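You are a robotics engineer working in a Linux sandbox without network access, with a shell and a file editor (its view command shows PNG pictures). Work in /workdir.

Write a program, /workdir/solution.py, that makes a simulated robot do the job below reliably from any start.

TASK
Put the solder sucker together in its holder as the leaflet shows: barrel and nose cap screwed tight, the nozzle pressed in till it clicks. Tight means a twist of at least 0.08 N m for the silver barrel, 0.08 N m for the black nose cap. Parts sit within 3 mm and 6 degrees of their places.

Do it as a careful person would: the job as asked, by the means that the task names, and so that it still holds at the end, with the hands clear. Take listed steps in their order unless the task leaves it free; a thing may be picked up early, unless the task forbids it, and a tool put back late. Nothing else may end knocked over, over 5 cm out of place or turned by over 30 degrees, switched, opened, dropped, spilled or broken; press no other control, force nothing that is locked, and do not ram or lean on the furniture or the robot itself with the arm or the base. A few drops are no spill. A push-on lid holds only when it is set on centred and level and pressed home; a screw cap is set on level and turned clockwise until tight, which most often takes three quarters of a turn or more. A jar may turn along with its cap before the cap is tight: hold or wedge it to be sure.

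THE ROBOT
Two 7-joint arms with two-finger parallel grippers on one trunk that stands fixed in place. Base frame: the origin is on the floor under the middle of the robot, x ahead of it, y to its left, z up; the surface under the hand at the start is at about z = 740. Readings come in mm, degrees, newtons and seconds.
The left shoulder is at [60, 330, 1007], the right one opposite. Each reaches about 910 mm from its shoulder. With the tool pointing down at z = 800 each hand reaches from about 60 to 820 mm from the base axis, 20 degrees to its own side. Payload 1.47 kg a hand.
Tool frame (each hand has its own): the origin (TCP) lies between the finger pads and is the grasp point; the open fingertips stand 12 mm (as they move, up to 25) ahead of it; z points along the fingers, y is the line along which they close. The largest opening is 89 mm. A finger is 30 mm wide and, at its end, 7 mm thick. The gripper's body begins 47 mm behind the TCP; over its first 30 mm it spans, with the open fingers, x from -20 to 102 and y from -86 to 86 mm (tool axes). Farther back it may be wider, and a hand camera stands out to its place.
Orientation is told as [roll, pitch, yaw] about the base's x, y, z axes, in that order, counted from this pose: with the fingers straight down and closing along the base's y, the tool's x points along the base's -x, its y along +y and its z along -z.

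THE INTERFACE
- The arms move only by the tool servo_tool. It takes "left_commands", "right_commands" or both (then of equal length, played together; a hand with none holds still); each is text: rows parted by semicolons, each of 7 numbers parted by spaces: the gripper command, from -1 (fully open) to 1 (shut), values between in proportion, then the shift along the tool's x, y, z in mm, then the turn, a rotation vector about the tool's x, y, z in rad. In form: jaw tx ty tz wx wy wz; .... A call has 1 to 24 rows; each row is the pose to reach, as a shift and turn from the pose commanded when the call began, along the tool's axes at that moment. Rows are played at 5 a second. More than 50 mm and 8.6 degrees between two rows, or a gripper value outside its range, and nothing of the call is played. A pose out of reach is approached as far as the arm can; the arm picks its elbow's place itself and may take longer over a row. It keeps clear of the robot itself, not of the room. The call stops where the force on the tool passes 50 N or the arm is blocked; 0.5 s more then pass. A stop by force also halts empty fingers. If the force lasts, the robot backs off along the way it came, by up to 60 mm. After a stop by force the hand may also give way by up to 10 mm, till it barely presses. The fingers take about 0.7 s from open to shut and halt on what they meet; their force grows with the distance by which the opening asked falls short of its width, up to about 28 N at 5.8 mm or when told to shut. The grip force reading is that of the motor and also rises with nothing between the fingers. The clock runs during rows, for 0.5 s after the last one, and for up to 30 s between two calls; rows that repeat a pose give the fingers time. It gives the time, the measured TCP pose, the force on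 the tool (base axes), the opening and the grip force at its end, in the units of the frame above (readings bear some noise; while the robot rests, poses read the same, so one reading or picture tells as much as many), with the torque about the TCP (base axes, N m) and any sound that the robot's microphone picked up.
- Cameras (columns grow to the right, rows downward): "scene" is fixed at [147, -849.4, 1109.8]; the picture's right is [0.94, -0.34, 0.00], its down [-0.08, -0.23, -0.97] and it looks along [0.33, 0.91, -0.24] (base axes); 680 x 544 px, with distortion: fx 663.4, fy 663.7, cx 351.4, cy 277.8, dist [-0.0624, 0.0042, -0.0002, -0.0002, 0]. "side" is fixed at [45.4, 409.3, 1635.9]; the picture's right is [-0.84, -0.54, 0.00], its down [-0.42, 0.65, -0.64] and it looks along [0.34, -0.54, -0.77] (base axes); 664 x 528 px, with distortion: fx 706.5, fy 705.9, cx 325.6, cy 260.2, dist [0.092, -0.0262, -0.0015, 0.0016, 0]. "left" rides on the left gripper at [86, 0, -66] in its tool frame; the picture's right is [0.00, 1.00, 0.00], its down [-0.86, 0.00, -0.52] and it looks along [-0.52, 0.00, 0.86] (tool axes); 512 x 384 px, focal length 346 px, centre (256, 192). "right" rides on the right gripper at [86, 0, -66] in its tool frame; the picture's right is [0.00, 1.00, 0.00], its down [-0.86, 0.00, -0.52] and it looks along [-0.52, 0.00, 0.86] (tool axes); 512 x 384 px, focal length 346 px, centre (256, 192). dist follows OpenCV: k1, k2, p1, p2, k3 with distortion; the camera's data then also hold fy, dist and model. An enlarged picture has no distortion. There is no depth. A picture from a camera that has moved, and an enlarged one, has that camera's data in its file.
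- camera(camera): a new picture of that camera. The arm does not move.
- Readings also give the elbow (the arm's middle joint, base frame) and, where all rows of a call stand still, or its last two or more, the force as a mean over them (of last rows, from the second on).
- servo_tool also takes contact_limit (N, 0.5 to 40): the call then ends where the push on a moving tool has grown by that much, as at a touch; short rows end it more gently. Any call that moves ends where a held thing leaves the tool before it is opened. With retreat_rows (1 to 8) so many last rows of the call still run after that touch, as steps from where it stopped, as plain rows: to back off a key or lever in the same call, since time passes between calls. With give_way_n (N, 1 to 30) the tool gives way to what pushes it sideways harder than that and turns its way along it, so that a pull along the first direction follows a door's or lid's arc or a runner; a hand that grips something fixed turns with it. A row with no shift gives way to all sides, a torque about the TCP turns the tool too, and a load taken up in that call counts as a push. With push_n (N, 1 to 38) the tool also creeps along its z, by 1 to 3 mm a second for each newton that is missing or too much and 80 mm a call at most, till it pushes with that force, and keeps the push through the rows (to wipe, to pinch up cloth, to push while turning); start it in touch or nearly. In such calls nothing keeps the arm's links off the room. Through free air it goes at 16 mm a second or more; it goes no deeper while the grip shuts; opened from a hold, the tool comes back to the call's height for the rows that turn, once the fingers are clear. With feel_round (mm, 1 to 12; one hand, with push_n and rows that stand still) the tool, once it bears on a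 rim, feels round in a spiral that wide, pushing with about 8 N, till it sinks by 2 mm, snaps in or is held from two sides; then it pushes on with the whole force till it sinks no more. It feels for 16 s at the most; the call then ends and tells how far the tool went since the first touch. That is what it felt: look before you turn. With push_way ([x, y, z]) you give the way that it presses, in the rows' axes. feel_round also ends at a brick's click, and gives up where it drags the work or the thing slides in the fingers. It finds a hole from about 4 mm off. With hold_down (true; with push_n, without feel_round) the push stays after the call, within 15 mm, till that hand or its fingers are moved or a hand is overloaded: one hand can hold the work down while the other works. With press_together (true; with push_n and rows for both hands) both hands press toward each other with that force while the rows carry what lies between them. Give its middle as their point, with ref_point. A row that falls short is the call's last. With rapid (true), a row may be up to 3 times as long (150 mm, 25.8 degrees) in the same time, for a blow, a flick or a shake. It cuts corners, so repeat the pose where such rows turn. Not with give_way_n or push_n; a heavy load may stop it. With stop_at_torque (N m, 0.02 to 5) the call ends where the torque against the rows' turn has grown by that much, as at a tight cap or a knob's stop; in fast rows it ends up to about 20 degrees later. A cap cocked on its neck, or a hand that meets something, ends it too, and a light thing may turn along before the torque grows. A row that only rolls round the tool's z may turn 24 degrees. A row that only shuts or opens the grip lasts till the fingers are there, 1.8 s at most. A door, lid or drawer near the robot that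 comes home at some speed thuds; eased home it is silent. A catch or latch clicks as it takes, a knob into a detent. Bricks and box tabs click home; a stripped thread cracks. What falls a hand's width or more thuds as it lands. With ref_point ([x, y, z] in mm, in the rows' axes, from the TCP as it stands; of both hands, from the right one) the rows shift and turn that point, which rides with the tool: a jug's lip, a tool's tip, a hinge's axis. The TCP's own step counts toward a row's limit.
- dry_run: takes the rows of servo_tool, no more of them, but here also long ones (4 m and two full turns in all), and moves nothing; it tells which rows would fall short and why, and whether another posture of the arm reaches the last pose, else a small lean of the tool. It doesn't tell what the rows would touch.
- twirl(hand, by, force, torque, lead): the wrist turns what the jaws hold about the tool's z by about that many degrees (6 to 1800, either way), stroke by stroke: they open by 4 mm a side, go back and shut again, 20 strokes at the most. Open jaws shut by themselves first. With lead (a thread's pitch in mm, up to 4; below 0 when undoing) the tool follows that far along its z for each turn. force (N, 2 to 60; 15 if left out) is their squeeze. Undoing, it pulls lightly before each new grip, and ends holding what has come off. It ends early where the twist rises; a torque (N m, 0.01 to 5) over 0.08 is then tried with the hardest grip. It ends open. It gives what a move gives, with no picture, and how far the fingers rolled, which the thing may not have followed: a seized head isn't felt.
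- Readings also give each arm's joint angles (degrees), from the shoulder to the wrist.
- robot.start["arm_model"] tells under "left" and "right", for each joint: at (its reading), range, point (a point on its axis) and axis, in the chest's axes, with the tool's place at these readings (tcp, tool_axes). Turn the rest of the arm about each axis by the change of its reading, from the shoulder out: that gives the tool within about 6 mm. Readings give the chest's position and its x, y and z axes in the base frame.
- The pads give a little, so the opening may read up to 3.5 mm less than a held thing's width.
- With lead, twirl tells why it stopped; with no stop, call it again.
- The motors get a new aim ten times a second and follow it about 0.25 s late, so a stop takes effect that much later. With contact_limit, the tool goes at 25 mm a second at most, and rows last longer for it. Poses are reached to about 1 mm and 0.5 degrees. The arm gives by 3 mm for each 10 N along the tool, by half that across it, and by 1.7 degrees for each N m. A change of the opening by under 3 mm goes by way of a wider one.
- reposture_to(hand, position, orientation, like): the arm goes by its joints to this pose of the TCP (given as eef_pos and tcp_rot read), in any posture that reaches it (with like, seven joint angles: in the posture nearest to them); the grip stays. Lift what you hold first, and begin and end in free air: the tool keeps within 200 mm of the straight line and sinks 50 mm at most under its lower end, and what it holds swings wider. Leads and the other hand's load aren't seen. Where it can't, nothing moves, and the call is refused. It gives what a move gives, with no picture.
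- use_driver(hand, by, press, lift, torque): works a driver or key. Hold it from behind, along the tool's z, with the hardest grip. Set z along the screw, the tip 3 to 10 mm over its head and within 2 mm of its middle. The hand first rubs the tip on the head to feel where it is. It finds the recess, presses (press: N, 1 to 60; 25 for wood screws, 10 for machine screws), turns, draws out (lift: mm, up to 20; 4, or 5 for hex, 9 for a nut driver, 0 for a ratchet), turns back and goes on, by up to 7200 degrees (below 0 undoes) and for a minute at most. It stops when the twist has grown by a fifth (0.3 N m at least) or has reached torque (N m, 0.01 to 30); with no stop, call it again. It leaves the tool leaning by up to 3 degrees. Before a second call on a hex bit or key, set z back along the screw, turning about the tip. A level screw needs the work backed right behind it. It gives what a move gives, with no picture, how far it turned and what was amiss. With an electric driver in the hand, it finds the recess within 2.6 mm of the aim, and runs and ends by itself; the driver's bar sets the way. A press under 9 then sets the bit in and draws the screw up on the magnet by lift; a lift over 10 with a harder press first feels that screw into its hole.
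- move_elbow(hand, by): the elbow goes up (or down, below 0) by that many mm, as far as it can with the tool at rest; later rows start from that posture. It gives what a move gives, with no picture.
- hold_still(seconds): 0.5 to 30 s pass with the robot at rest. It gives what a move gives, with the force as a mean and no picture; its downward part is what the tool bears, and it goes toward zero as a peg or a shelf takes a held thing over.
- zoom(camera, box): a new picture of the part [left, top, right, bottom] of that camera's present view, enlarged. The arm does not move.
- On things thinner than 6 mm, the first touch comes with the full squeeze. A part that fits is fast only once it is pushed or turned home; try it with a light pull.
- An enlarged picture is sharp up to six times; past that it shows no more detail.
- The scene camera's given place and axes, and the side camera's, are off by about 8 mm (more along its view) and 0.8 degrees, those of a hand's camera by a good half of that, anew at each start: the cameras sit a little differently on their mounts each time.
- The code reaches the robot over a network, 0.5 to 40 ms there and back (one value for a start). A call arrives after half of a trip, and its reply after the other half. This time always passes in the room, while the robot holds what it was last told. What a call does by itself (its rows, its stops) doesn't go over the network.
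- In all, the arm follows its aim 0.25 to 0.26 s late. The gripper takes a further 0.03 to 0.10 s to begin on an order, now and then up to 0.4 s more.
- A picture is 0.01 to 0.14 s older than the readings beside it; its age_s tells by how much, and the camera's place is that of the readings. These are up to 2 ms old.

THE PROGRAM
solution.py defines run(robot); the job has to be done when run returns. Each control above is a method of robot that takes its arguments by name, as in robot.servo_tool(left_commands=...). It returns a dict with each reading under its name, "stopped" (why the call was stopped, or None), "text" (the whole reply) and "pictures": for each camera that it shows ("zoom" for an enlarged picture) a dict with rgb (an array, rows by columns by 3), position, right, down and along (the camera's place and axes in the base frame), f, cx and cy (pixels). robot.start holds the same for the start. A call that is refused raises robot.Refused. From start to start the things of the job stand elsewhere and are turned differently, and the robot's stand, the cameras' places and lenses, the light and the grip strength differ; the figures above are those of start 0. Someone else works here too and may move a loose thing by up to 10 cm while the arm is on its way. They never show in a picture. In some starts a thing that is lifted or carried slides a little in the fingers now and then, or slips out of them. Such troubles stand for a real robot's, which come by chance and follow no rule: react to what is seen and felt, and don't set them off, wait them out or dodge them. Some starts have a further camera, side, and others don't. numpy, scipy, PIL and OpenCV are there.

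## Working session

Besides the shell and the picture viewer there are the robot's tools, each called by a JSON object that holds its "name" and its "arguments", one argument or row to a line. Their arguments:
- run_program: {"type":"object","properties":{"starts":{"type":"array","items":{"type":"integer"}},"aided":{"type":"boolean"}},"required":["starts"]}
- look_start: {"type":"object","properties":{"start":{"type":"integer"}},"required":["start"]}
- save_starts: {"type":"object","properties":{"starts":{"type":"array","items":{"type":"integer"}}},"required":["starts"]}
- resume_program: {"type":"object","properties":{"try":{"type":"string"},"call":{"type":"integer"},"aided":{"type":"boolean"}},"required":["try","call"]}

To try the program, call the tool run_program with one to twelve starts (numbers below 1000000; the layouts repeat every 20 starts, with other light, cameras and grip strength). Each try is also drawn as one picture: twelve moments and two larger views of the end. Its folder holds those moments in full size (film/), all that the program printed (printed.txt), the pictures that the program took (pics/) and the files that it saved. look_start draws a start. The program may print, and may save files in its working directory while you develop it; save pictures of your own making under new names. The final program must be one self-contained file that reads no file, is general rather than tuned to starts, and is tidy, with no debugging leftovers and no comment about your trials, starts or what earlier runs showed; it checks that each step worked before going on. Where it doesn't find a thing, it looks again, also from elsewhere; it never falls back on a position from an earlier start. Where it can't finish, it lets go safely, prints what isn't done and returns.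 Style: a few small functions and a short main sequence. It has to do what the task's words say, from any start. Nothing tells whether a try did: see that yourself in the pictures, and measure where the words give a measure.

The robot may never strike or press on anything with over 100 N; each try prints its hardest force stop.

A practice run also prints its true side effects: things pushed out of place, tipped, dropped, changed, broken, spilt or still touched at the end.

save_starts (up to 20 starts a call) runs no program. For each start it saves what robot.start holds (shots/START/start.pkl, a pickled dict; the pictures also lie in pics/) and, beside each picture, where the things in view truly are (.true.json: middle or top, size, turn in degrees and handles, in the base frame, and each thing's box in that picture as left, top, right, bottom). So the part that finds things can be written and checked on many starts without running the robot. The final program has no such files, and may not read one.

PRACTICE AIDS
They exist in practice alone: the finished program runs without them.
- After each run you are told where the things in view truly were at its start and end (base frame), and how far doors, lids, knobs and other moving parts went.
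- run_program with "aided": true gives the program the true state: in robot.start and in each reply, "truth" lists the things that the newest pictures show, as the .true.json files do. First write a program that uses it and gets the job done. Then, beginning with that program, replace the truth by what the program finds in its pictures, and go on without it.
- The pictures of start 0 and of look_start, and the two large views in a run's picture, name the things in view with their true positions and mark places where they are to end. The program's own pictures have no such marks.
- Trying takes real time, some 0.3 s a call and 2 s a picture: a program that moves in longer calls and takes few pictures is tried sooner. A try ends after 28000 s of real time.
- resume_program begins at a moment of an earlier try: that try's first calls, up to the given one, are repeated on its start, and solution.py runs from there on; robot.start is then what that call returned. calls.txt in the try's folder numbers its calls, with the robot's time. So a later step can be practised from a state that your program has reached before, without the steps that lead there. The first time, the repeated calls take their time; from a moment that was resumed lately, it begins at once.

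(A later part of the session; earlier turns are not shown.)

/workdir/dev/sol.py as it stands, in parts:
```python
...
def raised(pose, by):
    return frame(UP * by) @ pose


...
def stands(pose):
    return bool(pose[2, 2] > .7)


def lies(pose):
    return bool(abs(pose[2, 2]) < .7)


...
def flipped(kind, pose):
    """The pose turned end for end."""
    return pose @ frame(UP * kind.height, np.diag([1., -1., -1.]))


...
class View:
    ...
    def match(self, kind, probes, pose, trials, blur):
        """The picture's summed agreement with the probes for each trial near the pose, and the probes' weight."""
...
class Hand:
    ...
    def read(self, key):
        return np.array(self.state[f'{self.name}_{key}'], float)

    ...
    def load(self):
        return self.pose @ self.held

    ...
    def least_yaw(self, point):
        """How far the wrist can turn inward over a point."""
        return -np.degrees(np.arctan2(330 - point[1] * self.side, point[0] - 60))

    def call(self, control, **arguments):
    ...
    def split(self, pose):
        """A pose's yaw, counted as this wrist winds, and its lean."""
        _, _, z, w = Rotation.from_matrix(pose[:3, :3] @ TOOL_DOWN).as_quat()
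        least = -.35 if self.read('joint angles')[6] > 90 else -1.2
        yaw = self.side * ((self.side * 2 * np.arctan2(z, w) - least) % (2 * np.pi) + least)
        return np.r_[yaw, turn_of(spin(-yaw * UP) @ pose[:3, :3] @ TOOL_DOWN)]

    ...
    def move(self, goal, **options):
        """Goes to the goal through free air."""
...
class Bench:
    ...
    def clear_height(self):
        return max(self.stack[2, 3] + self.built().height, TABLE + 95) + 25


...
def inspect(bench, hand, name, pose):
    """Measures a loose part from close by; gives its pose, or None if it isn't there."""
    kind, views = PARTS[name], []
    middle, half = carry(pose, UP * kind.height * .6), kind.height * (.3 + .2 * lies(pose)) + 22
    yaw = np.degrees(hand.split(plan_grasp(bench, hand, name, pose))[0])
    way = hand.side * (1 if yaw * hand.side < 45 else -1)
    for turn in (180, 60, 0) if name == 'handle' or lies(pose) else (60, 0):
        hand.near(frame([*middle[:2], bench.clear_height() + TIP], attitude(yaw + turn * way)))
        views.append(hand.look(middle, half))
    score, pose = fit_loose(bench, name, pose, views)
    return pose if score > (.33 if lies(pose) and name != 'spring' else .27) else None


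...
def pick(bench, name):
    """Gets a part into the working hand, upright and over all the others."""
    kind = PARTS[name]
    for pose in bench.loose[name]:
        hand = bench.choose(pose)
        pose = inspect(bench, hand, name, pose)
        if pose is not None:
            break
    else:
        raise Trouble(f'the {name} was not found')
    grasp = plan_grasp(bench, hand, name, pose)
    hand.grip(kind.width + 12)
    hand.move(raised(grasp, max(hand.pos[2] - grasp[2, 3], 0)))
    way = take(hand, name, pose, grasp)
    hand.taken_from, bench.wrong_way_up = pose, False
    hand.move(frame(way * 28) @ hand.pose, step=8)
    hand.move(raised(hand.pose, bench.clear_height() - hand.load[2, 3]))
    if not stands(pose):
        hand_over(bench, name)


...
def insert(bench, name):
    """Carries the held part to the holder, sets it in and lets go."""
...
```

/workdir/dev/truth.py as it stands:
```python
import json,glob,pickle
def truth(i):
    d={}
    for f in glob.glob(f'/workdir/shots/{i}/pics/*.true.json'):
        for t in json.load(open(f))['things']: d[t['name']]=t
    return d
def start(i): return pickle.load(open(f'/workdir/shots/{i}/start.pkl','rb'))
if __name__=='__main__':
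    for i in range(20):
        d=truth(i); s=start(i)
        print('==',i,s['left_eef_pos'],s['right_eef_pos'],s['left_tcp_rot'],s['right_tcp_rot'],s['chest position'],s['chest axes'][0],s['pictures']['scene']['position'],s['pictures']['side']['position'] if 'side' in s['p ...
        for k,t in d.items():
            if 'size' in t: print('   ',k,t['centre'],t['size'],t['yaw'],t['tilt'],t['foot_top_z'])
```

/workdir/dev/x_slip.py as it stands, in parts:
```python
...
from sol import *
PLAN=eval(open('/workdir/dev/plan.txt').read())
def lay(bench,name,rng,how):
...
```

```bash
cd /workdir; sed -n 21,26p runs/034_start11/o.txt | cut -c1-420; n=$(sed -n 22p runs/034_start11/o.txt | grep -oE "^#[0-9]+"); grep -B5 -A4 "^$n " runs/034_start11/c.txt | cut -c1-200,380-520; echo; grep -nE "SABOT|>>|fit handle|loose|#" runs/034_start1/o.txt | cut -c1-300 | head -30
```

```text
  fit handle 0.48 foot [403.05 -83.41 744.8 ] axis [-0.02  0.06] yaw 32.4 | moved [ 0.02  0.04 -0.04] top [ 0.01 -0.01 -0.04] pics [4, 5, 6]
#148 t220.9 servo_tool right n3 {'contact_limit': 4} -> [402.3, -83.2, 866.3] [-0.1, 0.1, 32.6] F[0.5, 0.0, 0.1] T[0.0, 0.0, -0.01] gap 33.1 0.0 
#149 t221.6 servo_tool right n3 {'contact_limit': 4} -> [402.3, -83.3, 866.3] [-0.1, 0.1, 32.6] F[0.0, 0.2, -0.2] T[0.0, 0.03, 0.0] gap 33.1 0.0 
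#150 t222.3 servo_tool right n3 {'contact_limit': 4} -> [402.3, -83.3, 866.2] [-0.1, 0.1, 32.6] F[-0.6, -0.2, -0.4] T[-0.02, 0.01, -0.04] gap 33.1 0.1 
>> A try at the handle failed: the right hand did not get to [403. -83. 833.]: out of reach
  search handle [(0.27, 402, -84, 745), (0.07, 402, -66, 745), (0.04, 402, -102, 745), (0.01, 299, -76, 745)]
#141 t210.7 servo_tool right n20 {} -> [403.2, -83.4, 885.4] [-0.2, -0.1, -60.0] F[0.2, 0.3, -0.6] T[0.02, -0.04, -0.01] gap 88.8 0.1  [-103.2, 3.2, 139.1, 134.0, -2.9, 48.6, -82.0]
#143 t213.4 servo_tool right n11 {} -> [402.6, -85.2, 885.6] [0.2, -0.3, 0.0] F[0.4, 0.2, -0.8] T[0.0, -0.04, 0.01] gap 88.8 0.1  [-102.7, 4.1, 138.6, 134.8, -3.7, 48.0, -141.6]
#145 t216.6 servo_tool right n4 {} -> [402.6, -85.2, 885.6] [0.2, -0.3, -0.1] F[0.0, 0.4, 0.5] T[-0.01, -0.01, -0.02] gap 33.1 0.0  [-102.7, 4.1, 138.6, 134.8, -3.7, 48.0, -141.6]
#146 t218.5 servo_tool right n7 {} -> [403.8, -83.0, 885.8] [-0.1, 0.1, 32.6] F[0.0, 0.3, -0.8] T[0.02, -0.02, 0.02] gap 33.1 0.0  [-97.9, 3.5, 133.9, 134.0, -3.5, 48.5, -174.3]
#147 t220.2 servo_tool right n3 {'contact_limit': 4} -> [402.3, -83.3, 866.2] [-0.1, 0.1, 32.6] F[-0.1, -0.3, 0.0] T[0.0, -0.01, 0.02] gap 33.1 0.1  [-97.0, 0.9, 132.9, 135.6, -1.1, 45.0, -176.0]
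#148 t220.9 servo_tool right n3 {'contact_limit': 4} -> [402.3, -83.2, 866.3] [-0.1, 0.1, 32.6] F[0.5, 0.0, 0.1] T[0.0, 0.0, -0.01] gap 33.1 0.0  [-97.0, 0.9, 132.9, 135.6, -1.1, 45.1, -176.0]
#149 t221.6 servo_tool right n3 {'contact_limit': 4} -> [402.3, -83.3, 866.3] [-0.1, 0.1, 32.6] F[0.0, 0.2, -0.2] T[0.0, 0.03, 0.0] gap 33.1 0.0  [-97.0, 0.9, 132.9, 135.6, -1.1, 45.1, -176.0]
#150 t222.3 servo_tool right n3 {'contact_limit': 4} -> [402.3, -83.3, 866.2] [-0.1, 0.1, 32.6] F[-0.6, -0.2, -0.4] T[-0.02, 0.01, -0.04] gap 33.1 0.1  [-97.0, 0.9, 132.9, 135.6, -1.1, 45.1, -176.0]
#151 t224.2 servo_tool right n7 {} -> [402.3, -84.5, 1059.7] [-0.1, 0.0, 32.6] F[0.5, 0.0, 0.3] T[0.0, 0.04, 0.01] gap 33.1 0.2  [-97.0, 15.6, 138.6, 113.4, -10.5, 78.7, -167.8]
#152 t227.5 servo_tool right n14 {} -> [429.4, -357.2, 1100.6] [0.1, 0.2, -44.9] F[0.2, -0.5, 0.6] T[0.01, 0.0, 0.02] gap 33.1 0.0  [-127.1, 30.7, 138.0, 114.5, -19.8, 89.3, -119.7]

15:  loose {'handle': [486, 58, 745], 'piston': [500, 147, 745], 'barrel': [552, 148, 740], 'spring': [362, -84, 740], 'filter': [388, 170, 766], 'cap': [382, 122, 766], 'nozzle': [374, 74, 760]}
16:  fit handle 0.46 foot [486.44  58.47 744.56] axis [-0.11 -0.  ] yaw -8.5 | moved [-0.17 -0.11 -0.11] top [-0.02  0.   -0.11] pics [4, 5, 6]
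17:  SABOTAGE handle drop
18:#103 t180.7 servo_tool right n3 {} -> [460.1, 1.4, 945.8] [0.2, -0.2, -8.1] F[-0.8, -0.3, 0.0] T[0.01, 0.02, 0.01] gap 27.2 0.1 heard: thud
19:>> A try at the handle failed: sabotage
29:  loose {'handle': [460, 28, 776], 'piston': [500, 147, 745], 'barrel': [552, 147, 740], 'spring': [362, -84, 740], 'filter': [388, 170, 766], 'cap': [382, 122, 766], 'nozzle': [473, 45, 760]}
30:  fit handle 0.05 foot [433.39 -50.42 750.07] axis [ 0.2  -0.07] yaw -0.6 | moved [-1.5  -0.26  2.44] top [-1.19 -0.35  2.44] pics [7, 8]
31:  fit handle 0.35 foot [459.29  27.46 778.23] axis [-40.49  40.51] yaw 135.5 | moved [ 1.73 -0.66 -0.07] top [-0.84  1.05 -0.12] pics [9, 10, 11]
32:  fit handle 0.24 foot [435.57 -47.86 797.81] axis [ 0.51 -0.65] yaw -6.1 | moved [0.48 1.36 0.9 ] top [1.24 0.81 0.9 ] pics [12, 13, 14]
33:  fit handle 0.30 foot [429.05 -51.51 796.25] axis [4.71 0.32] yaw 23.0 | moved [-6.01 -0.76 -0.25] top [ 1.22 -0.4  -0.54] pics [15, 16, 17]
34:  fit handle 0.28 foot [434.51 -49.23 795.54] axis [ 0.77 -0.69] yaw 2.6 | moved [ 0.04  0.66 -0.62] top [ 1.03 -0.37 -0.63] pics [18, 19, 20]
35:  fit handle 0.26 foot [431.09 -48.72 797.99] axis [ 3.11 -0.98] yaw 1.6 | moved [-4.21  1.01  1.81] top [ 0.92 -0.21  1.65] pics [21, 22, 23]
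36:  fit handle 0.27 foot [433.78 -48.93 796.57] axis [ 0.5  -1.21] yaw 3.1 | moved [-1.09  1.35  0.25] top [-0.   -0.41  0.23] pics [24, 25, 26]
37:>> A try at the handle failed: the handle does not go in
38:#375 t572.1 servo_tool left n6 {'contact_limit': 3} -> [424.7, 59.6, 851.8] [-1.7, -10.7, -27.7] F[-0.5, -0.3, 0.8] T[-0.01, 0.01, -0.01] gap 24.0 20.7 stopped in row 5 (left hand): the force on the tool changed by as much as was asked; the commanded pose now lies on the row's line, as far along 
48:  loose {'handle': [424, 62, 766], 'piston': [500, 147, 745], 'barrel': [552, 148, 740], 'spring': [362, -84, 740], 'filter': [388, 170, 766], 'cap': [382, 122, 766], 'nozzle': [706, -248, 760]}
49:  fit handle 0.04 foot [433.39 -49.21 750.76] axis [ 0.16 -0.38] yaw -0.8 | moved [-1.51  0.95 -2.88] top [-1.26  0.38 -2.88] pics [27, 28]
50:  fit handle 0.43 foot [423.2   60.8  765.97] axis [-0.06 -0.23] yaw 58.8 | moved [0.24 0.15 0.02] top [-0.06 -0.05  0.02] pics [29, 30, 31]
51:#436 t676.7 servo_tool right n9 {} -> [421.8, 60.5, 886.2] [-0.4, -0.5, 42.0] F[-0.2, -0.3, -0.8] T[-0.04, 0.0, -0.01] gap 33.0 0.0 
52:#437 t677.5 servo_tool right n3 {} -> [421.8, 61.6, 886.2] [-0.9, -0.2, 42.5] F[-0.6, 0.0, 0.2] T[0.0, 0.03, 0.01] gap 33.0 0.0 
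53:#438 t678.2 servo_tool right n3 {} -> [420.7, 61.5, 886.5] [-1.1, -0.5, 42.8] F[0.2, -0.5, -0.1] T[0.02, -0.01, 0.01] gap 33.0 0.1 
54:>> A try at the handle failed: the right hand did not get to [423.  60. 886.]: out of reach
64:  loose {'handle': [424, 62, 766], 'piston': [500, 147, 745], 'barrel': [552, 148, 740], 'spring': [362, -84, 740], 'filter': [388, 171, 766], 'cap': [382, 122, 766], 'nozzle': [372, 74, 760]}
65:  fit handle 0.05 foot [433.66 -50.16 750.73] axis [ 0.05 -0.01] yaw -0.5 | moved [-1.23  0.01  3.09] top [-1.14 -0.01  3.09] pics [32, 33]
66:  fit handle 0.44 foot [423.7   60.42 765.57] axis [-0.26 -0.11] yaw 58.8 | moved [ 0.39 -0.15 -0.02] top [-0.01 -0.01 -0.02] pics [34, 35, 36]
67:#496 t779.9 servo_tool right n9 {} -> [421.2, 62.2, 886.3] [-1.0, -0.2, 42.6] F[0.1, 0.2, -0.9] T[-0.01, 0.02, -0.01] gap 32.4 0.0 
68:#497 t780.6 servo_tool right n3 {} -> [420.5, 62.6, 886.3] [-1.1, -0.5, 43.0] F[-0.7, -0.6, -0.4] T[0.0, 0.0, 0.04] gap 32.4 0.1 
69:#498 t781.4 servo_tool right n3 {} -> [420.7, 62.7, 886.4] [-1.1, -0.4, 42.9] F[0.4, 0.1, 0.2] T[0.0, -0.01, 0.03] gap 32.4 0.1 
70:>> A try at the handle failed: the right hand did not get to [423.  60. 887.]: out of reach
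71:#506 t802.4 servo_tool right n10 {} -> [527.6, -118.4, 1100.1] [-0.1, 27.7, -2.0] F[0.0, 0.2, -0.7] T[-0.05, 0.02, 0.01] gap 88.8 0.0 
```

```bash
cd /workdir; python - <<'E'
s=open('dev/sol.py').read()
old="""        return -np.degrees(np.arctan2(330 - point[1] * self.side, point[0] - 60))
"""
new="""        return 9 - np.degrees(np.arctan2(330 - point[1] * self.side, point[0] - 60))
"""
assert old in s; s=s.replace(old,new)
old="""    hand.move(raised(hand.pose, bench.clear_height() - hand.load[2, 3]))
    if not stands(pose):
"""
new="""    lowest = min(hand.load[2, 3], flipped(kind, hand.load)[2, 3])
    hand.move(raised(hand.pose, bench.clear_height() - lowest))
    if not stands(pose):
"""
assert old in s; s=s.replace(old,new)
open('dev/sol.py','w').write(s)
open('dev/plan.txt','w').write("{11:dict(barrel='lay'),4:dict(barrel='flip',cap='flip'),13:dict(barrel='drop',cap='drop',nozzle='drop'),2:dict(piston='head',spring='drop')}")
E
grep -n least_yaw dev/sol.py
python - <<'E'
import sys; sys.path.insert(0,'/workdir/dev')
import truth,numpy as np
for i in range(20):
    h=truth.truth(i)['blue sucker handle']; x,y,_=h['centre']; yaw=h['yaw']+90
    out=[]
    for side in (1,-1):
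        least=9-np.degrees(np.arctan2(330-y*side,x-60)); reach=np.hypot(x-60,y-330*side)
        out.append(f"{'LR'[side<0]} reach {reach:.0f} yaw*side {yaw*side:.0f} least {least:.0f} {'OFFSET' if yaw*side<=least else ''}")
    if 'OFFSET' in ''.join(out): print(i,out)
E
```

```text
424:    def least_yaw(self, point):
724:    yaws, best_yaw = yaws[yaws > hand.least_yaw(pose[:3, 3])] * hand.side, yaw_of(pose) * (name == 'handle')
11 ['L reach 537 yaw*side 31 least -41 ', 'R reach 421 yaw*side -31 least -27 OFFSET']
12 ['L reach 643 yaw*side -25 least -23 OFFSET', 'R reach 628 yaw*side 25 least -21 ']
15 ['L reach 553 yaw*side -29 least -16 OFFSET', 'R reach 656 yaw*side 29 least -31 ']
```

{"name": "run_program", "arguments": {
  "starts": [11,4,13,2],
  "aided": true
}}

```text
start 11: the program ran to its end; ended at 1523 s after 754 calls; force stops 0; side effects: none; picture: runs/035_start11/film.png
truly, at the start (base frame, mm): blue sucker handle middle [402.0, -84.0, 789.0], turned -59.0 degrees; brass piston middle [356.0, -6.0, 783.0], turned -59.0 degrees; steel spring middle [489.0, 21.0, 760.0], turned 136.0 degrees; yellow filter middle [268.0, -46.0, 771.0], turned 131.0 degrees; silver barrel middle [546.0, -229.0, 777.0], turned 93.0 degrees; black nose cap middle [289.0, -86.0, 774.0], turned -123.0 degrees; white nozzle middle [307.0, -144.0, 774.0], turned -59.0 degrees; silver heat sink middle [445.0, -490.0, 750.0], turned -95.0 degrees; brown flat box left back ear middle [493.0, -576.0, 741.0], turned to 0.0 degrees (shut 90.0, open 0.0); yellow taped transformer middle [325.0, -490.0, 754.0], turned -84.0 degrees; brown flat box left side middle [402.0, -576.0, 741.0], turned to 0.0 degrees (shut 90.0, open 0.0); brown flat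 box left lid wing middle [583.0, -586.0, 741.0], turned to 0.0 degrees (shut 90.0, open 0.0); sucker parts block middle [331.0, -73.0, 753.0], turned -59.0 degrees; leaflet middle [712.0, -239.0, 873.0], turned -90.0 degrees; brown flat box left front ear middle [307.0, -576.0, 741.0], turned to -0.0 degrees (shut 90.0, open 0.0); brown flat box back wall middle [493.0, -690.0, 741.0], turned to -0.0 degrees (shut 90.0, open 0.0)
truly, at the end (base frame, mm): blue sucker handle middle [434.0, -200.0, 792.0], turned -92.0 degrees; brass piston middle [435.0, -199.0, 814.0], turned -71.0 degrees; steel spring middle [436.0, -198.0, 872.0], turned 133.0 degrees; yellow filter middle [435.0, -200.0, 897.0], turned 171.0 degrees; silver barrel middle [435.0, -200.0, 866.0], turned 12.0 degrees; black nose cap middle [435.0, -200.0, 903.0], turned -126.0 degrees; white nozzle middle [435.0, -200.0, 919.0], turned -59.0 degrees; silver heat sink middle [445.0, -490.0, 750.0], turned -95.0 degrees; yellow taped transformer middle [325.0, -490.0, 754.0], turned -84.0 degrees; leaflet middle [714.0, -239.0, 873.0], turned -90.0 degrees; brown flat box left side middle [402.0, -576.0, 741.0], turned to 0.0 degrees (shut 90.0, open 0.0); brown flat box left back ear middle [493.0, -576.0, 741.0], turned to 0.0 degrees (shut 90.0, open 0.0); brown flat box left front ear middle [307.0, -576.0, 741.0], turned to -0.0 degrees (shut 90.0, open 0.0)
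truly, parts that move: brown flat box left back ear turns from 90 (shut) to 0 (open) degrees: 0 at the start, 0 to 0 on the way, 0 at the end; brown flat box left side turns from 90 (shut) to 0 (open) degrees: 0 at the start, 0 to 0 on the way, 0 at the end; brown flat box left lid wing turns from 90 (shut) to 0 (open) degrees: 0 at the start, 0 to 0 on the way, 0 at the end; brown flat box left front ear turns from 90 (shut) to 0 (open) degrees: -0 at the start, -0 to -0 on the way, -0 at the end; brown flat box back wall turns from 90 (shut) to 0 (open) degrees: -0 at the start, -0 to -0 on the way, -0 at the end
A try at the barrel failed: sabotage
A try at the barrel failed: the barrel does not get tight

start 4: the program ran to its end; ended at 1771 s after 890 calls; force stops 0; side effects: none; picture: runs/035_start4/film.png
truly, at the start (base frame, mm): blue sucker handle middle [554.0, 74.0, 789.0], turned -90.0 degrees; brass piston middle [556.0, 164.0, 783.0], turned -90.0 degrees; steel spring middle [594.0, -12.0, 760.0], turned 144.0 degrees; yellow filter middle [430.0, 119.0, 771.0], turned 56.0 degrees; silver barrel middle [313.0, 8.0, 777.0], turned -176.0 degrees; black nose cap middle [513.0, 161.0, 774.0], turned -77.0 degrees; white nozzle middle [442.0, 72.0, 774.0], turned -90.0 degrees; sucker parts block middle [500.0, 120.0, 753.0], turned -90.0 degrees; yellow taped transformer middle [375.0, -340.0, 754.0], turned -84.0 degrees; silver heat sink middle [495.0, -340.0, 750.0], turned -95.0 degrees; leaflet middle [771.0, 83.0, 873.0], turned -89.0 degrees
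truly, at the end (base frame, mm): blue sucker handle middle [484.0, -50.0, 792.0], turned -92.0 degrees; brass piston middle [485.0, -49.0, 814.0], turned -103.0 degrees; steel spring middle [485.0, -50.0, 872.0], turned 163.0 degrees; yellow filter middle [485.0, -50.0, 897.0], turned 82.0 degrees; silver barrel middle [485.0, -50.0, 866.0], turned -19.0 degrees; black nose cap middle [485.0, -50.0, 903.0], turned -78.0 degrees; white nozzle middle [485.0, -50.0, 919.0], turned -90.0 degrees; yellow taped transformer middle [375.0, -340.0, 754.0], turned -84.0 degrees; silver heat sink middle [495.0, -340.0, 750.0], turned -95.0 degrees; brown flat box left side middle [451.0, -426.0, 741.0], turned to 0.0 degrees (shut 90.0, open 0.0); brown flat box left front ear middle [357.0, -426.0, 741.0], turned to -0.0 degrees (shut 90.0, open 0.0); brown flat box left back ear middle [542.0, -426.0, 741.0], turned to 0.0 degrees (shut 90.0, open 0.0); brown flat box middle [451.0, -540.0, 741.0], turned -90.0 degrees; brown flat box front wall middle [360.0, -540.0, 741.0], turned to -0.0 degrees (shut 90.0, open 0.0); brown flat box wall top middle [334.0, -540.0, 741.0], turned to -0.0 degrees (shut 90.0, open 0.0); brown flat box back wall middle [543.0, -540.0, 741.0], turned to -0.0 degrees (shut 90.0, open 0.0)
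truly, parts that move: brown flat box left side turns from 90 (shut) to 0 (open) degrees: 0 at the start, 0 to 0 on the way, 0 at the end; brown flat box left front ear turns from 90 (shut) to 0 (open) degrees: -0 at the start, -0 to -0 on the way, -0 at the end; brown flat box left back ear turns from 90 (shut) to 0 (open) degrees: 0 at the start, 0 to 0 on the way, 0 at the end; brown flat box back wall turns from 90 (shut) to 0 (open) degrees: -0 at the start, -0 to -0 on the way, -0 at the end; brown flat box left lid wing turns from 90 (shut) to 0 (open) degrees: 0 at the start, 0 to 0 on the way, 0 at the end; brown flat box inner wall turns from 90 (shut) to 0 (open) degrees: 0 at the start, 0 to 0 on the way, 0 at the end; brown flat box front wall turns from 90 (shut) to 0 (open) degrees: -0 at the start, -0 to -0 on the way, -0 at the end; brown flat box wall top turns from 90 (shut) to 0 (open) degrees: -0 at the start, -0 to -0 on the way, -0 at the end
A try at the barrel failed: sabotage
A try at the barrel failed: the barrel does not get tight
A try at the cap failed: sabotage

start 13: the program ran to its end; ended at 2226 s after 1253 calls; force stops 0; side effects: none; picture: runs/035_start13/film.png
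truly, at the start (base frame, mm): blue sucker handle middle [502.0, 59.0, 789.0], turned -94.0 degrees; brass piston middle [509.0, 150.0, 783.0], turned -94.0 degrees; steel spring middle [541.0, -117.0, 760.0], turned -150.0 degrees; yellow filter middle [483.0, 106.0, 771.0], turned -116.0 degrees; silver barrel middle [593.0, 164.0, 777.0], turned 132.0 degrees; black nose cap middle [393.0, 112.0, 774.0], turned -94.0 degrees; white nozzle middle [390.0, 65.0, 774.0], turned -94.0 degrees; sucker parts block middle [451.0, 109.0, 753.0], turned -94.0 degrees; leaflet middle [719.0, -86.0, 873.0], turned -90.0 degrees; silver heat sink middle [495.0, -340.0, 750.0], turned -95.0 degrees; yellow taped transformer middle [375.0, -340.0, 754.0], turned -84.0 degrees; brown flat box left side middle [451.0, -426.0, 741.0], turned to 0.0 degrees (shut 90.0, open 0.0); brown flat box left front ear middle [357.0, -426.0, 741.0], turned to -0.0 degrees (shut 90.0, open 0.0); brown flat box left back ear middle [542.0, -426.0, 741.0], turned to 0.0 degrees (shut 90.0, open 0.0)
truly, at the end (base frame, mm): blue sucker handle middle [484.0, -50.0, 792.0], turned -91.0 degrees; brass piston middle [485.0, -50.0, 814.0], turned -94.0 degrees; steel spring middle [486.0, -49.0, 872.0], turned -153.0 degrees; yellow filter middle [485.0, -49.0, 897.0], turned -120.0 degrees; silver barrel middle [485.0, -50.0, 866.0], turned 148.0 degrees; black nose cap middle [485.0, -50.0, 903.0], turned -99.0 degrees; white nozzle middle [420.0, 3.0, 746.0], turned 178.0 degrees; yellow taped transformer middle [375.0, -340.0, 754.0], turned -84.0 degrees; silver heat sink middle [495.0, -340.0, 750.0], turned -95.0 degrees; brown flat box left side middle [451.0, -426.0, 741.0], turned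 to 0.0 degrees (shut 90.0, open 0.0); brown flat box left front ear middle [357.0, -426.0, 741.0], turned to -0.0 degrees (shut 90.0, open 0.0); brown flat box left back ear middle [542.0, -426.0, 741.0], turned to 0.0 degrees (shut 90.0, open 0.0); brown flat box middle [451.0, -540.0, 741.0], turned -90.0 degrees; brown flat box front wall middle [360.0, -540.0, 741.0], turned to -0.0 degrees (shut 90.0, open 0.0); brown flat box wall top middle [334.0, -540.0, 741.0], turned to -0.0 degrees (shut 90.0, open 0.0); brown flat box back wall middle [543.0, -540.0, 741.0], turned to -0.0 degrees (shut 90.0, open 0.0)
truly, parts that move: brown flat box left side turns from 90 (shut) to 0 (open) degrees: 0 at the start, 0 to 0 on the way, 0 at the end; brown flat box left front ear turns from 90 (shut) to 0 (open) degrees: -0 at the start, -0 to -0 on the way, -0 at the end; brown flat box left back ear turns from 90 (shut) to 0 (open) degrees: 0 at the start, 0 to 0 on the way, 0 at the end; brown flat box front wall turns from 90 (shut) to 0 (open) degrees: -0 at the start, -0 to -0 on the way, -0 at the end; brown flat box wall top turns from 90 (shut) to 0 (open) degrees: -0 at the start, -0 to -0 on the way, -0 at the end; brown flat box back wall turns from 90 (shut) to 0 (open) degrees: -0 at the start, -0 to -0 on the way, -0 at the end; brown flat box left lid wing turns from 90 (shut) to 0 (open) degrees: 0 at the start, 0 to 0 on the way, 0 at the end; brown flat box lid turns from 90 (shut) to 0 (open) degrees: -0 at the start, -0 to -0 on the way, -0 at the end
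A try at the barrel failed: sabotage
A try at the cap failed: sabotage
A try at the nozzle failed: sabotage
A try at the nozzle failed: the nozzle was not found
A try at the nozzle failed: the nozzle was not found
A try at the nozzle failed: the nozzle was not found
A try at the nozzle failed: the nozzle was not found
A try at the nozzle failed: the nozzle was not found
Not put in: nozzle; the nozzle could not be put in

start 2: the program ran to its end; ended at 1323 s after 757 calls; force stops 0; side effects: none; picture: runs/035_start2/film.png
truly, at the start (base frame, mm): blue sucker handle middle [544.0, 71.0, 789.0], turned -89.0 degrees; brass piston middle [543.0, 161.0, 783.0], turned -89.0 degrees; steel spring middle [284.0, -37.0, 760.0], turned -157.0 degrees; yellow filter middle [429.0, 162.0, 771.0], turned -89.0 degrees; silver barrel middle [554.0, -55.0, 777.0], turned -115.0 degrees; black nose cap middle [474.0, 97.0, 774.0], turned -3.0 degrees; white nozzle middle [431.0, 66.0, 774.0], turned -89.0 degrees; silver heat sink middle [495.0, -340.0, 750.0], turned -95.0 degrees; yellow taped transformer middle [375.0, -340.0, 754.0], turned -84.0 degrees; brown flat box left side middle [451.0, -426.0, 741.0], turned to 0.0 degrees (shut 90.0, open 0.0); brown flat box left back ear middle [543.0, -426.0, 741.0], turned to 0.0 degrees (shut 90.0, open 0.0); brown flat box left front ear middle [357.0, -426.0, 741.0], turned to -0.0 degrees (shut 90.0, open 0.0); sucker parts block middle [488.0, 116.0, 753.0], turned -89.0 degrees; brown flat box left lid wing middle [633.0, -436.0, 741.0], turned to 0.0 degrees (shut 90.0, open 0.0); brown flat box middle [452.0, -540.0, 741.0], turned -90.0 degrees; brown flat box back wall middle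 [543.0, -540.0, 741.0], turned to -0.0 degrees (shut 90.0, open 0.0)
truly, at the end (base frame, mm): blue sucker handle middle [483.0, -50.0, 792.0], turned -91.0 degrees; brass piston middle [484.0, -49.0, 814.0], turned -88.0 degrees; steel spring middle [484.0, -50.0, 872.0], turned 180.0 degrees; yellow filter middle [485.0, -50.0, 897.0], turned -72.0 degrees; silver barrel middle [485.0, -50.0, 866.0], turned -116.0 degrees; black nose cap middle [485.0, -50.0, 903.0], turned -5.0 degrees; white nozzle middle [485.0, -50.0, 919.0], turned -88.0 degrees; yellow taped transformer middle [375.0, -340.0, 754.0], turned -84.0 degrees; silver heat sink middle [495.0, -340.0, 750.0], turned -95.0 degrees; brown flat box left side middle [451.0, -426.0, 741.0], turned to 0.0 degrees (shut 90.0, open 0.0); brown flat box left front ear middle [357.0, -426.0, 741.0], turned to -0.0 degrees (shut 90.0, open 0.0); brown flat box left back ear middle [543.0, -426.0, 741.0], turned to 0.0 degrees (shut 90.0, open 0.0); brown flat box middle [452.0, -540.0, 741.0], turned -90.0 degrees; brown flat box front wall middle [360.0, -540.0, 741.0], turned to -0.0 degrees (shut 90.0, open 0.0); brown flat box wall top middle [334.0, -540.0, 741.0], turned to -0.0 degrees (shut 90.0, open 0.0); brown flat box back wall middle [543.0, -540.0, 741.0], turned to -0.0 degrees (shut 90.0, open 0.0)
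truly, parts that move: brown flat box left side turns from 90 (shut) to 0 (open) degrees: 0 at the start, 0 to 0 on the way, 0 at the end; brown flat box left back ear turns from 90 (shut) to 0 (open) degrees: 0 at the start, 0 to 0 on the way, 0 at the end; brown flat box left front ear turns from 90 (shut) to 0 (open) degrees: -0 at the start, -0 to -0 on the way, -0 at the end; brown flat box left lid wing turns from 90 (shut) to 0 (open) degrees: 0 at the start, 0 to 0 on the way, 0 at the end; brown flat box back wall turns from 90 (shut) to 0 (open) degrees: -0 at the start, -0 to -0 on the way, -0 at the end; brown flat box front wall turns from 90 (shut) to 0 (open) degrees: -0 at the start, -0 to -0 on the way, -0 at the end; brown flat box wall top turns from 90 (shut) to 0 (open) degrees: -0 at the start, -0 to -0 on the way, -0 at the end
A try at the piston failed: sabotage
A try at the spring failed: sabotage
A try at the filter failed: the fingers closed to 0.1 mm on the filter
```

```bash
cd /workdir; grep -nE "search nozzle|fit nozzle|loose|>>" runs/035_start13/o.txt | sed -n 14,40p | cut -c1-330
```

```text
69:  loose {'nozzle': [422, 17, 746]}
70:  fit nozzle 0.05 foot [484.86 -49.23 901.42] axis [-0.92 -0.4 ] yaw -1.0 | moved [ 0.36  0.86 -3.76] top [-0.06  0.7  -3.76] pics [70, 71]
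71:  fit nozzle 0.29 foot [420.86  16.5  745.57] axis [ -1.74 -57.27] yaw 87.0 | moved [-0.43  0.65  0.51] top [-0.22 -0.59  0.48] pics [72, 73, 74]
72:  fit nozzle 0.16 foot [417.83   6.27 739.8 ] axis [0. 0.] yaw 0.0 | moved [-5.67 -7.23 -0.2 ] top [-5.67 -7.23 -0.2 ] pics [75, 76]
73:  fit nozzle 0.05 foot [416.47  11.65 759.93] axis [0.04 0.07] yaw -0.0 | moved [-5.53  4.15 -0.07] top [-5.52  4.18 -0.07] pics [77, 78]
74:  fit nozzle 0.08 foot [410.17   5.19 765.94] axis [0. 0.] yaw 0.0 | moved [-11.83  -0.81  -0.06] top [-11.83  -0.81  -0.06] pics [79, 80]
75:  fit nozzle 0.08 foot [508.28  41.55 759.93] axis [-0.06 -0.11] yaw -0.0 | moved [-2.22 -0.45 -0.07] top [-2.25 -0.51 -0.07] pics [81, 82]
76:  fit nozzle 0.05 foot [371.44  49.87 759.99] axis [-0.16 -0.06] yaw -0.0 | moved [-1.06 -1.13 -0.01] top [-1.13 -1.16 -0.01] pics [83, 84]
77:  fit nozzle 0.11 foot [ 659.97 -247.39  760.34] axis [-0.27  0.16] yaw 0.0 | moved [-8.03  6.11  0.34] top [-8.16  6.19  0.34] pics [85, 86]
78:  fit nozzle 0.06 foot [505.51  41.75 765.91] axis [0. 0.] yaw 0.0 | moved [-3.49 -4.75 -0.09] top [-3.49 -4.75 -0.09] pics [87, 88]
79:  fit nozzle 0.10 foot [506.28  54.16 767.69] axis [ 3.61 56.65] yaw -94.0 | moved [-4.31 -7.36 -4.44] top [-0.51 -7.68 -4.7 ] pics [89, 90, 91]
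80:  fit nozzle 0.05 foot [366.91  60.6  773.01] axis [55.87 12.65] yaw 15.0 | moved [ 1.01 -3.    1.22] top [ 0.39 -0.86  1.13] pics [92, 93, 94]
81:  fit nozzle 0.08 foot [505.42  62.6  739.79] axis [0. 0.] yaw 0.0 | moved [-11.08   1.1   -0.21] top [-11.08   1.1   -0.21] pics [95, 96]
82:>> A try at the nozzle failed: the nozzle was not found
83:  search nozzle [(0.11, 422, 8, 760), (0.09, 510, 42, 760), (0.09, 372, 51, 760), (0.08, 665, -254, 760)]
84:  search nozzle [(0.17, 422, 15, 746, -94), (0.14, 420, 6, 740), (0.12, 423, 24, 772, -94), (0.1, 422, 6, 766), (0.08, 394, 64, 772, 180), (0.07, 484, -56, 740), (0.07, 482, -56, 766), (0.07, 510, 46, 766), (0.07, 470, -56, 772, 9), (0.06, 516, 86, 772, -94), (0.06, 518, 63, 740), (0.06, 605, 168, 772, 77)]
86:  loose {'nozzle': [422, 15, 746]}
87:  fit nozzle 0.06 foot [485.19 -49.08 901.51] axis [-0.45 -0.04] yaw -0.5 | moved [ 0.69  1.01 -3.67] top [ 0.5   1.04 -3.67] pics [97, 98]
88:  fit nozzle 0.27 foot [420.93  16.74 745.59] axis [ -1.97 -57.22] yaw 86.9 | moved [-0.41  0.71 -1.23] top [ 0.59 -0.42 -1.27] pics [99, 100, 101]
89:  fit nozzle 0.10 foot [419.37   5.88 739.64] axis [0. 0.] yaw 0.0 | moved [-1.13 -0.12 -0.36] top [-1.13 -0.12 -0.36] pics [102, 103]
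90:  fit nozzle 0.06 foot [416.53  12.67 759.93] axis [-0.01 -0.06] yaw -0.0 | moved [-5.47  5.17 -0.07] top [-5.48  5.14 -0.07] pics [104, 105]
91:  fit nozzle 0.09 foot [410.42   5.14 765.81] axis [0. 0.] yaw 0.0 | moved [-11.58  -0.86  -0.19] top [-11.58  -0.86  -0.19] pics [106, 107]
92:  fit nozzle 0.07 foot [508.73  41.57 759.87] axis [-0.16 -0.19] yaw -0.0 | moved [-1.77 -0.43 -0.13] top [-1.85 -0.52 -0.13] pics [108, 109]
93:  fit nozzle 0.06 foot [371.26  49.88 759.94] axis [-0.07 -0.05] yaw -0.0 | moved [-1.24 -1.12 -0.06] top [-1.28 -1.15 -0.06] pics [110, 111]
94:  fit nozzle 0.08 foot [ 660.55 -247.89  760.29] axis [-0.32  0.14] yaw 0.0 | moved [-4.45  5.61  0.29] top [-4.6   5.68  0.29] pics [112, 113]
95:  fit nozzle 0.05 foot [393.88  65.36 769.32] axis [-57.02  -0.14] yaw 0.1 | moved [-2.68  0.86  0.12] top [ 0.07  0.79 -0.02] pics [114, 115, 116]
96:  fit nozzle 0.06 foot [505.88  42.05 765.74] axis [0. 0.] yaw 0.0 | moved [-4.62 -4.45 -0.26] top [-4.62 -4.45 -0.26] pics [117, 118]
```

```bash
cd /workdir; python - <<'E'
import glob,re,collections,numpy as np
D=collections.defaultdict(list)
for f in sorted(glob.glob('runs/0[23]*/o.txt')):
    for l in open(f):
        m=re.match(r'  fit (\w+) ([\d.]+) foot \[(.*?)\] axis \[(.*?)\]',l)
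        if m and np.hypot(*map(float,m[4].split()))>40:
            p=np.array(list(map(float,m[3].split())))
            D[m[1]].append((float(m[2]),f[5:-6].replace('_start','/'),p.round().astype(int).tolist()))
for k,v in D.items():
    v.sort(reverse=True); print(k,len(v),' '.join(f'{s:.2f}@{r}{p}'.replace(' ','') for s,r,p in v if s>.17)[:1500]); print()
E
```

```text
handle 8 0.47@025/0[562,-203,746] 0.46@029/14[560,-167,751] 0.35@034/1[459,27,778] 0.35@028/14[496,-163,751] 0.34@028/14[509,-165,750] 0.34@028/14[503,-165,751] 0.34@028/14[500,-164,751] 0.34@028/14[498,-164,751]

piston 92 0.48@025/2[360,-141,743] 0.48@025/2[359,-142,743] 0.47@025/2[361,-141,743] 0.46@026/2[380,-151,742] 0.44@031/16[536,16,743] 0.44@026/2[379,-149,742] 0.44@025/2[359,-141,743] 0.43@026/2[348,-123,742] 0.42@028/3[388,-180,742] 0.41@029/3[383,-178,741] 0.40@026/2[347,-123,744] 0.39@026/2[347,-124,743] 0.28@027/2[566,91,767] 0.28@027/2[566,90,767] 0.27@028/3[475,304,752] 0.27@027/2[570,122,778] 0.27@027/2[566,122,767] 0.27@027/2[566,90,767] 0.27@027/2[566,89,766] 0.27@027/2[566,87,767] 0.26@034/6[543,76,756] 0.26@027/2[566,122,767] 0.25@034/6[576,114,778] 0.25@034/6[576,114,777] 0.25@034/6[541,76,751] 0.25@034/6[541,76,751] 0.25@034/6[540,77,787] 0.25@028/3[580,123,767] 0.25@028/3[580,116,752] 0.24@034/6[575,47,766] 0.24@034/6[574,136,779] 0.24@034/6[542,76,751] 0.24@034/6[541,77,784] 0.24@028/3[582,48,766] 0.24@028/3[580,126,766] 0.24@028/3[579,145,767] 0.24@027/2[571,119,750] 0.24@027/2[567,48,767] 0.23@034/6[574,138,778] 0.23@034/6[572,174,778] 0.23@028/3[585,127,751] 0.23@028/3[482,297,773] 0.23@028/3[467,-118,737] 0.23@027/2[571,121,752] 0.23@027/2[571,118,750] 0.22@028/3[474,300,774] 0.21@034/6[570,133,765] 0.21@028/3[475,298,772] 0.21@028/3[465,302,770] 0.18@034/6[579,66,750] 0.18@034/6[569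,133,778]

cap 7 0.23@025/7[592,-69,776] 0.22@025/7[606,-61,755] 0.22@025/7[592,-69,776] 0.21@025/7[607,-61,755] 0.21@025/7[606,-62,755] 0.20@025/7[606,-62,755] 0.20@025/7[606,-62,755]

barrel 39 0.53@026/0[483,-234,749] 0.50@027/9[484,-283,749] 0.50@027/9[484,-283,749] 0.50@026/0[484,-241,749] 0.49@027/9[484,-283,749] 0.49@027/9[484,-283,749] 0.48@034/18[417,66,749] 0.47@034/11[576,-89,749] 0.47@033/11[576,-198,749] 0.47@028/11[576,-198,750] 0.47@027/9[484,-283,749] 0.46@035/11[574,-195,750] 0.46@026/0[485,-241,750] 0.44@034/11[550,-119,749] 0.44@029/11[569,-195,749] 0.42@034/13[582,175,750] 0.41@034/4[344,-88,749] 0.39@033/18[380,128,749] 0.33@033/18[510,-31,745] 0.32@033/18[510,-31,745] 0.31@033/18[509,-31,745] 0.31@033/18[508,-32,777] 0.30@034/18[509,-39,784] 0.30@034/18[508,-33,783] 0.30@033/18[509,-39,784] 0.29@033/18[509,-39,783] 0.29@033/18[508,-33,782] 0.26@033/18[512,-38,744] 0.26@026/0[660,-96,744] 0.25@034/18[500,3,779] 0.25@033/18[500,4,779] 0.25@026/0[666,-144,744] 0.25@026/0[663,-123,744] 0.25@026/0[435,-71,757] 0.22@033/18[506,-19,777] 0.22@033/18[505,-18,776] 0.22@026/0[437,-75,778]

nozzle 57 0.35@029/14[331,-213,746] 0.34@029/14[387,-197,746] 0.34@029/14[386,-196,746] 0.33@029/14[387,-197,746] 0.32@029/14[387,-197,745] 0.32@026/9[583,-196,747] 0.32@026/9[582,-194,746] 0.29@035/13[421,16,746] 0.28@035/13[421,16,746] 0.27@035/13[421,17,746] 0.27@035/13[421,17,745] 0.26@035/13[421,17,746]

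filter 4 0.27@027/7[506,-212,745] 0.27@027/7[495,-214,747]

spring 3 0.36@034/1[402,-121,744] 0.34@034/1[402,-121,743] 0.34@034/1[398,-81,746]
```

```bash
cd /workdir; python - <<'E'
s=open('dev/sol.py').read()
old="""    return pose if score > (.33 if lies(pose) and name != 'spring' else .27) else None
"""
new="""    # The longer a lying part is, the more a mere edge looks like it.
    enough = np.interp(kind.height, (28, 75), (.22, .33)) if lies(pose) else .27
    return pose if score > enough else None
"""
assert old in s; s=s.replace(old,new)
open('dev/sol.py','w').write(s)
open('dev/plan.txt','w').write("{13:dict(nozzle='drop'),12:dict(nozzle='drop',cap='drop'),15:dict(filter='drop',cap='drop',nozzle='drop'),0:dict(spring='drop',nozzle='drop'),10:dict(handle='drop',filter='drop'),19:dict(piston='drop',cap='drop')}")
E
head -2 solution.py
```

```text
import sys,os; sys.path.insert(0,'/workdir/dev')
import hooks, sol, pickle, numpy as np
```

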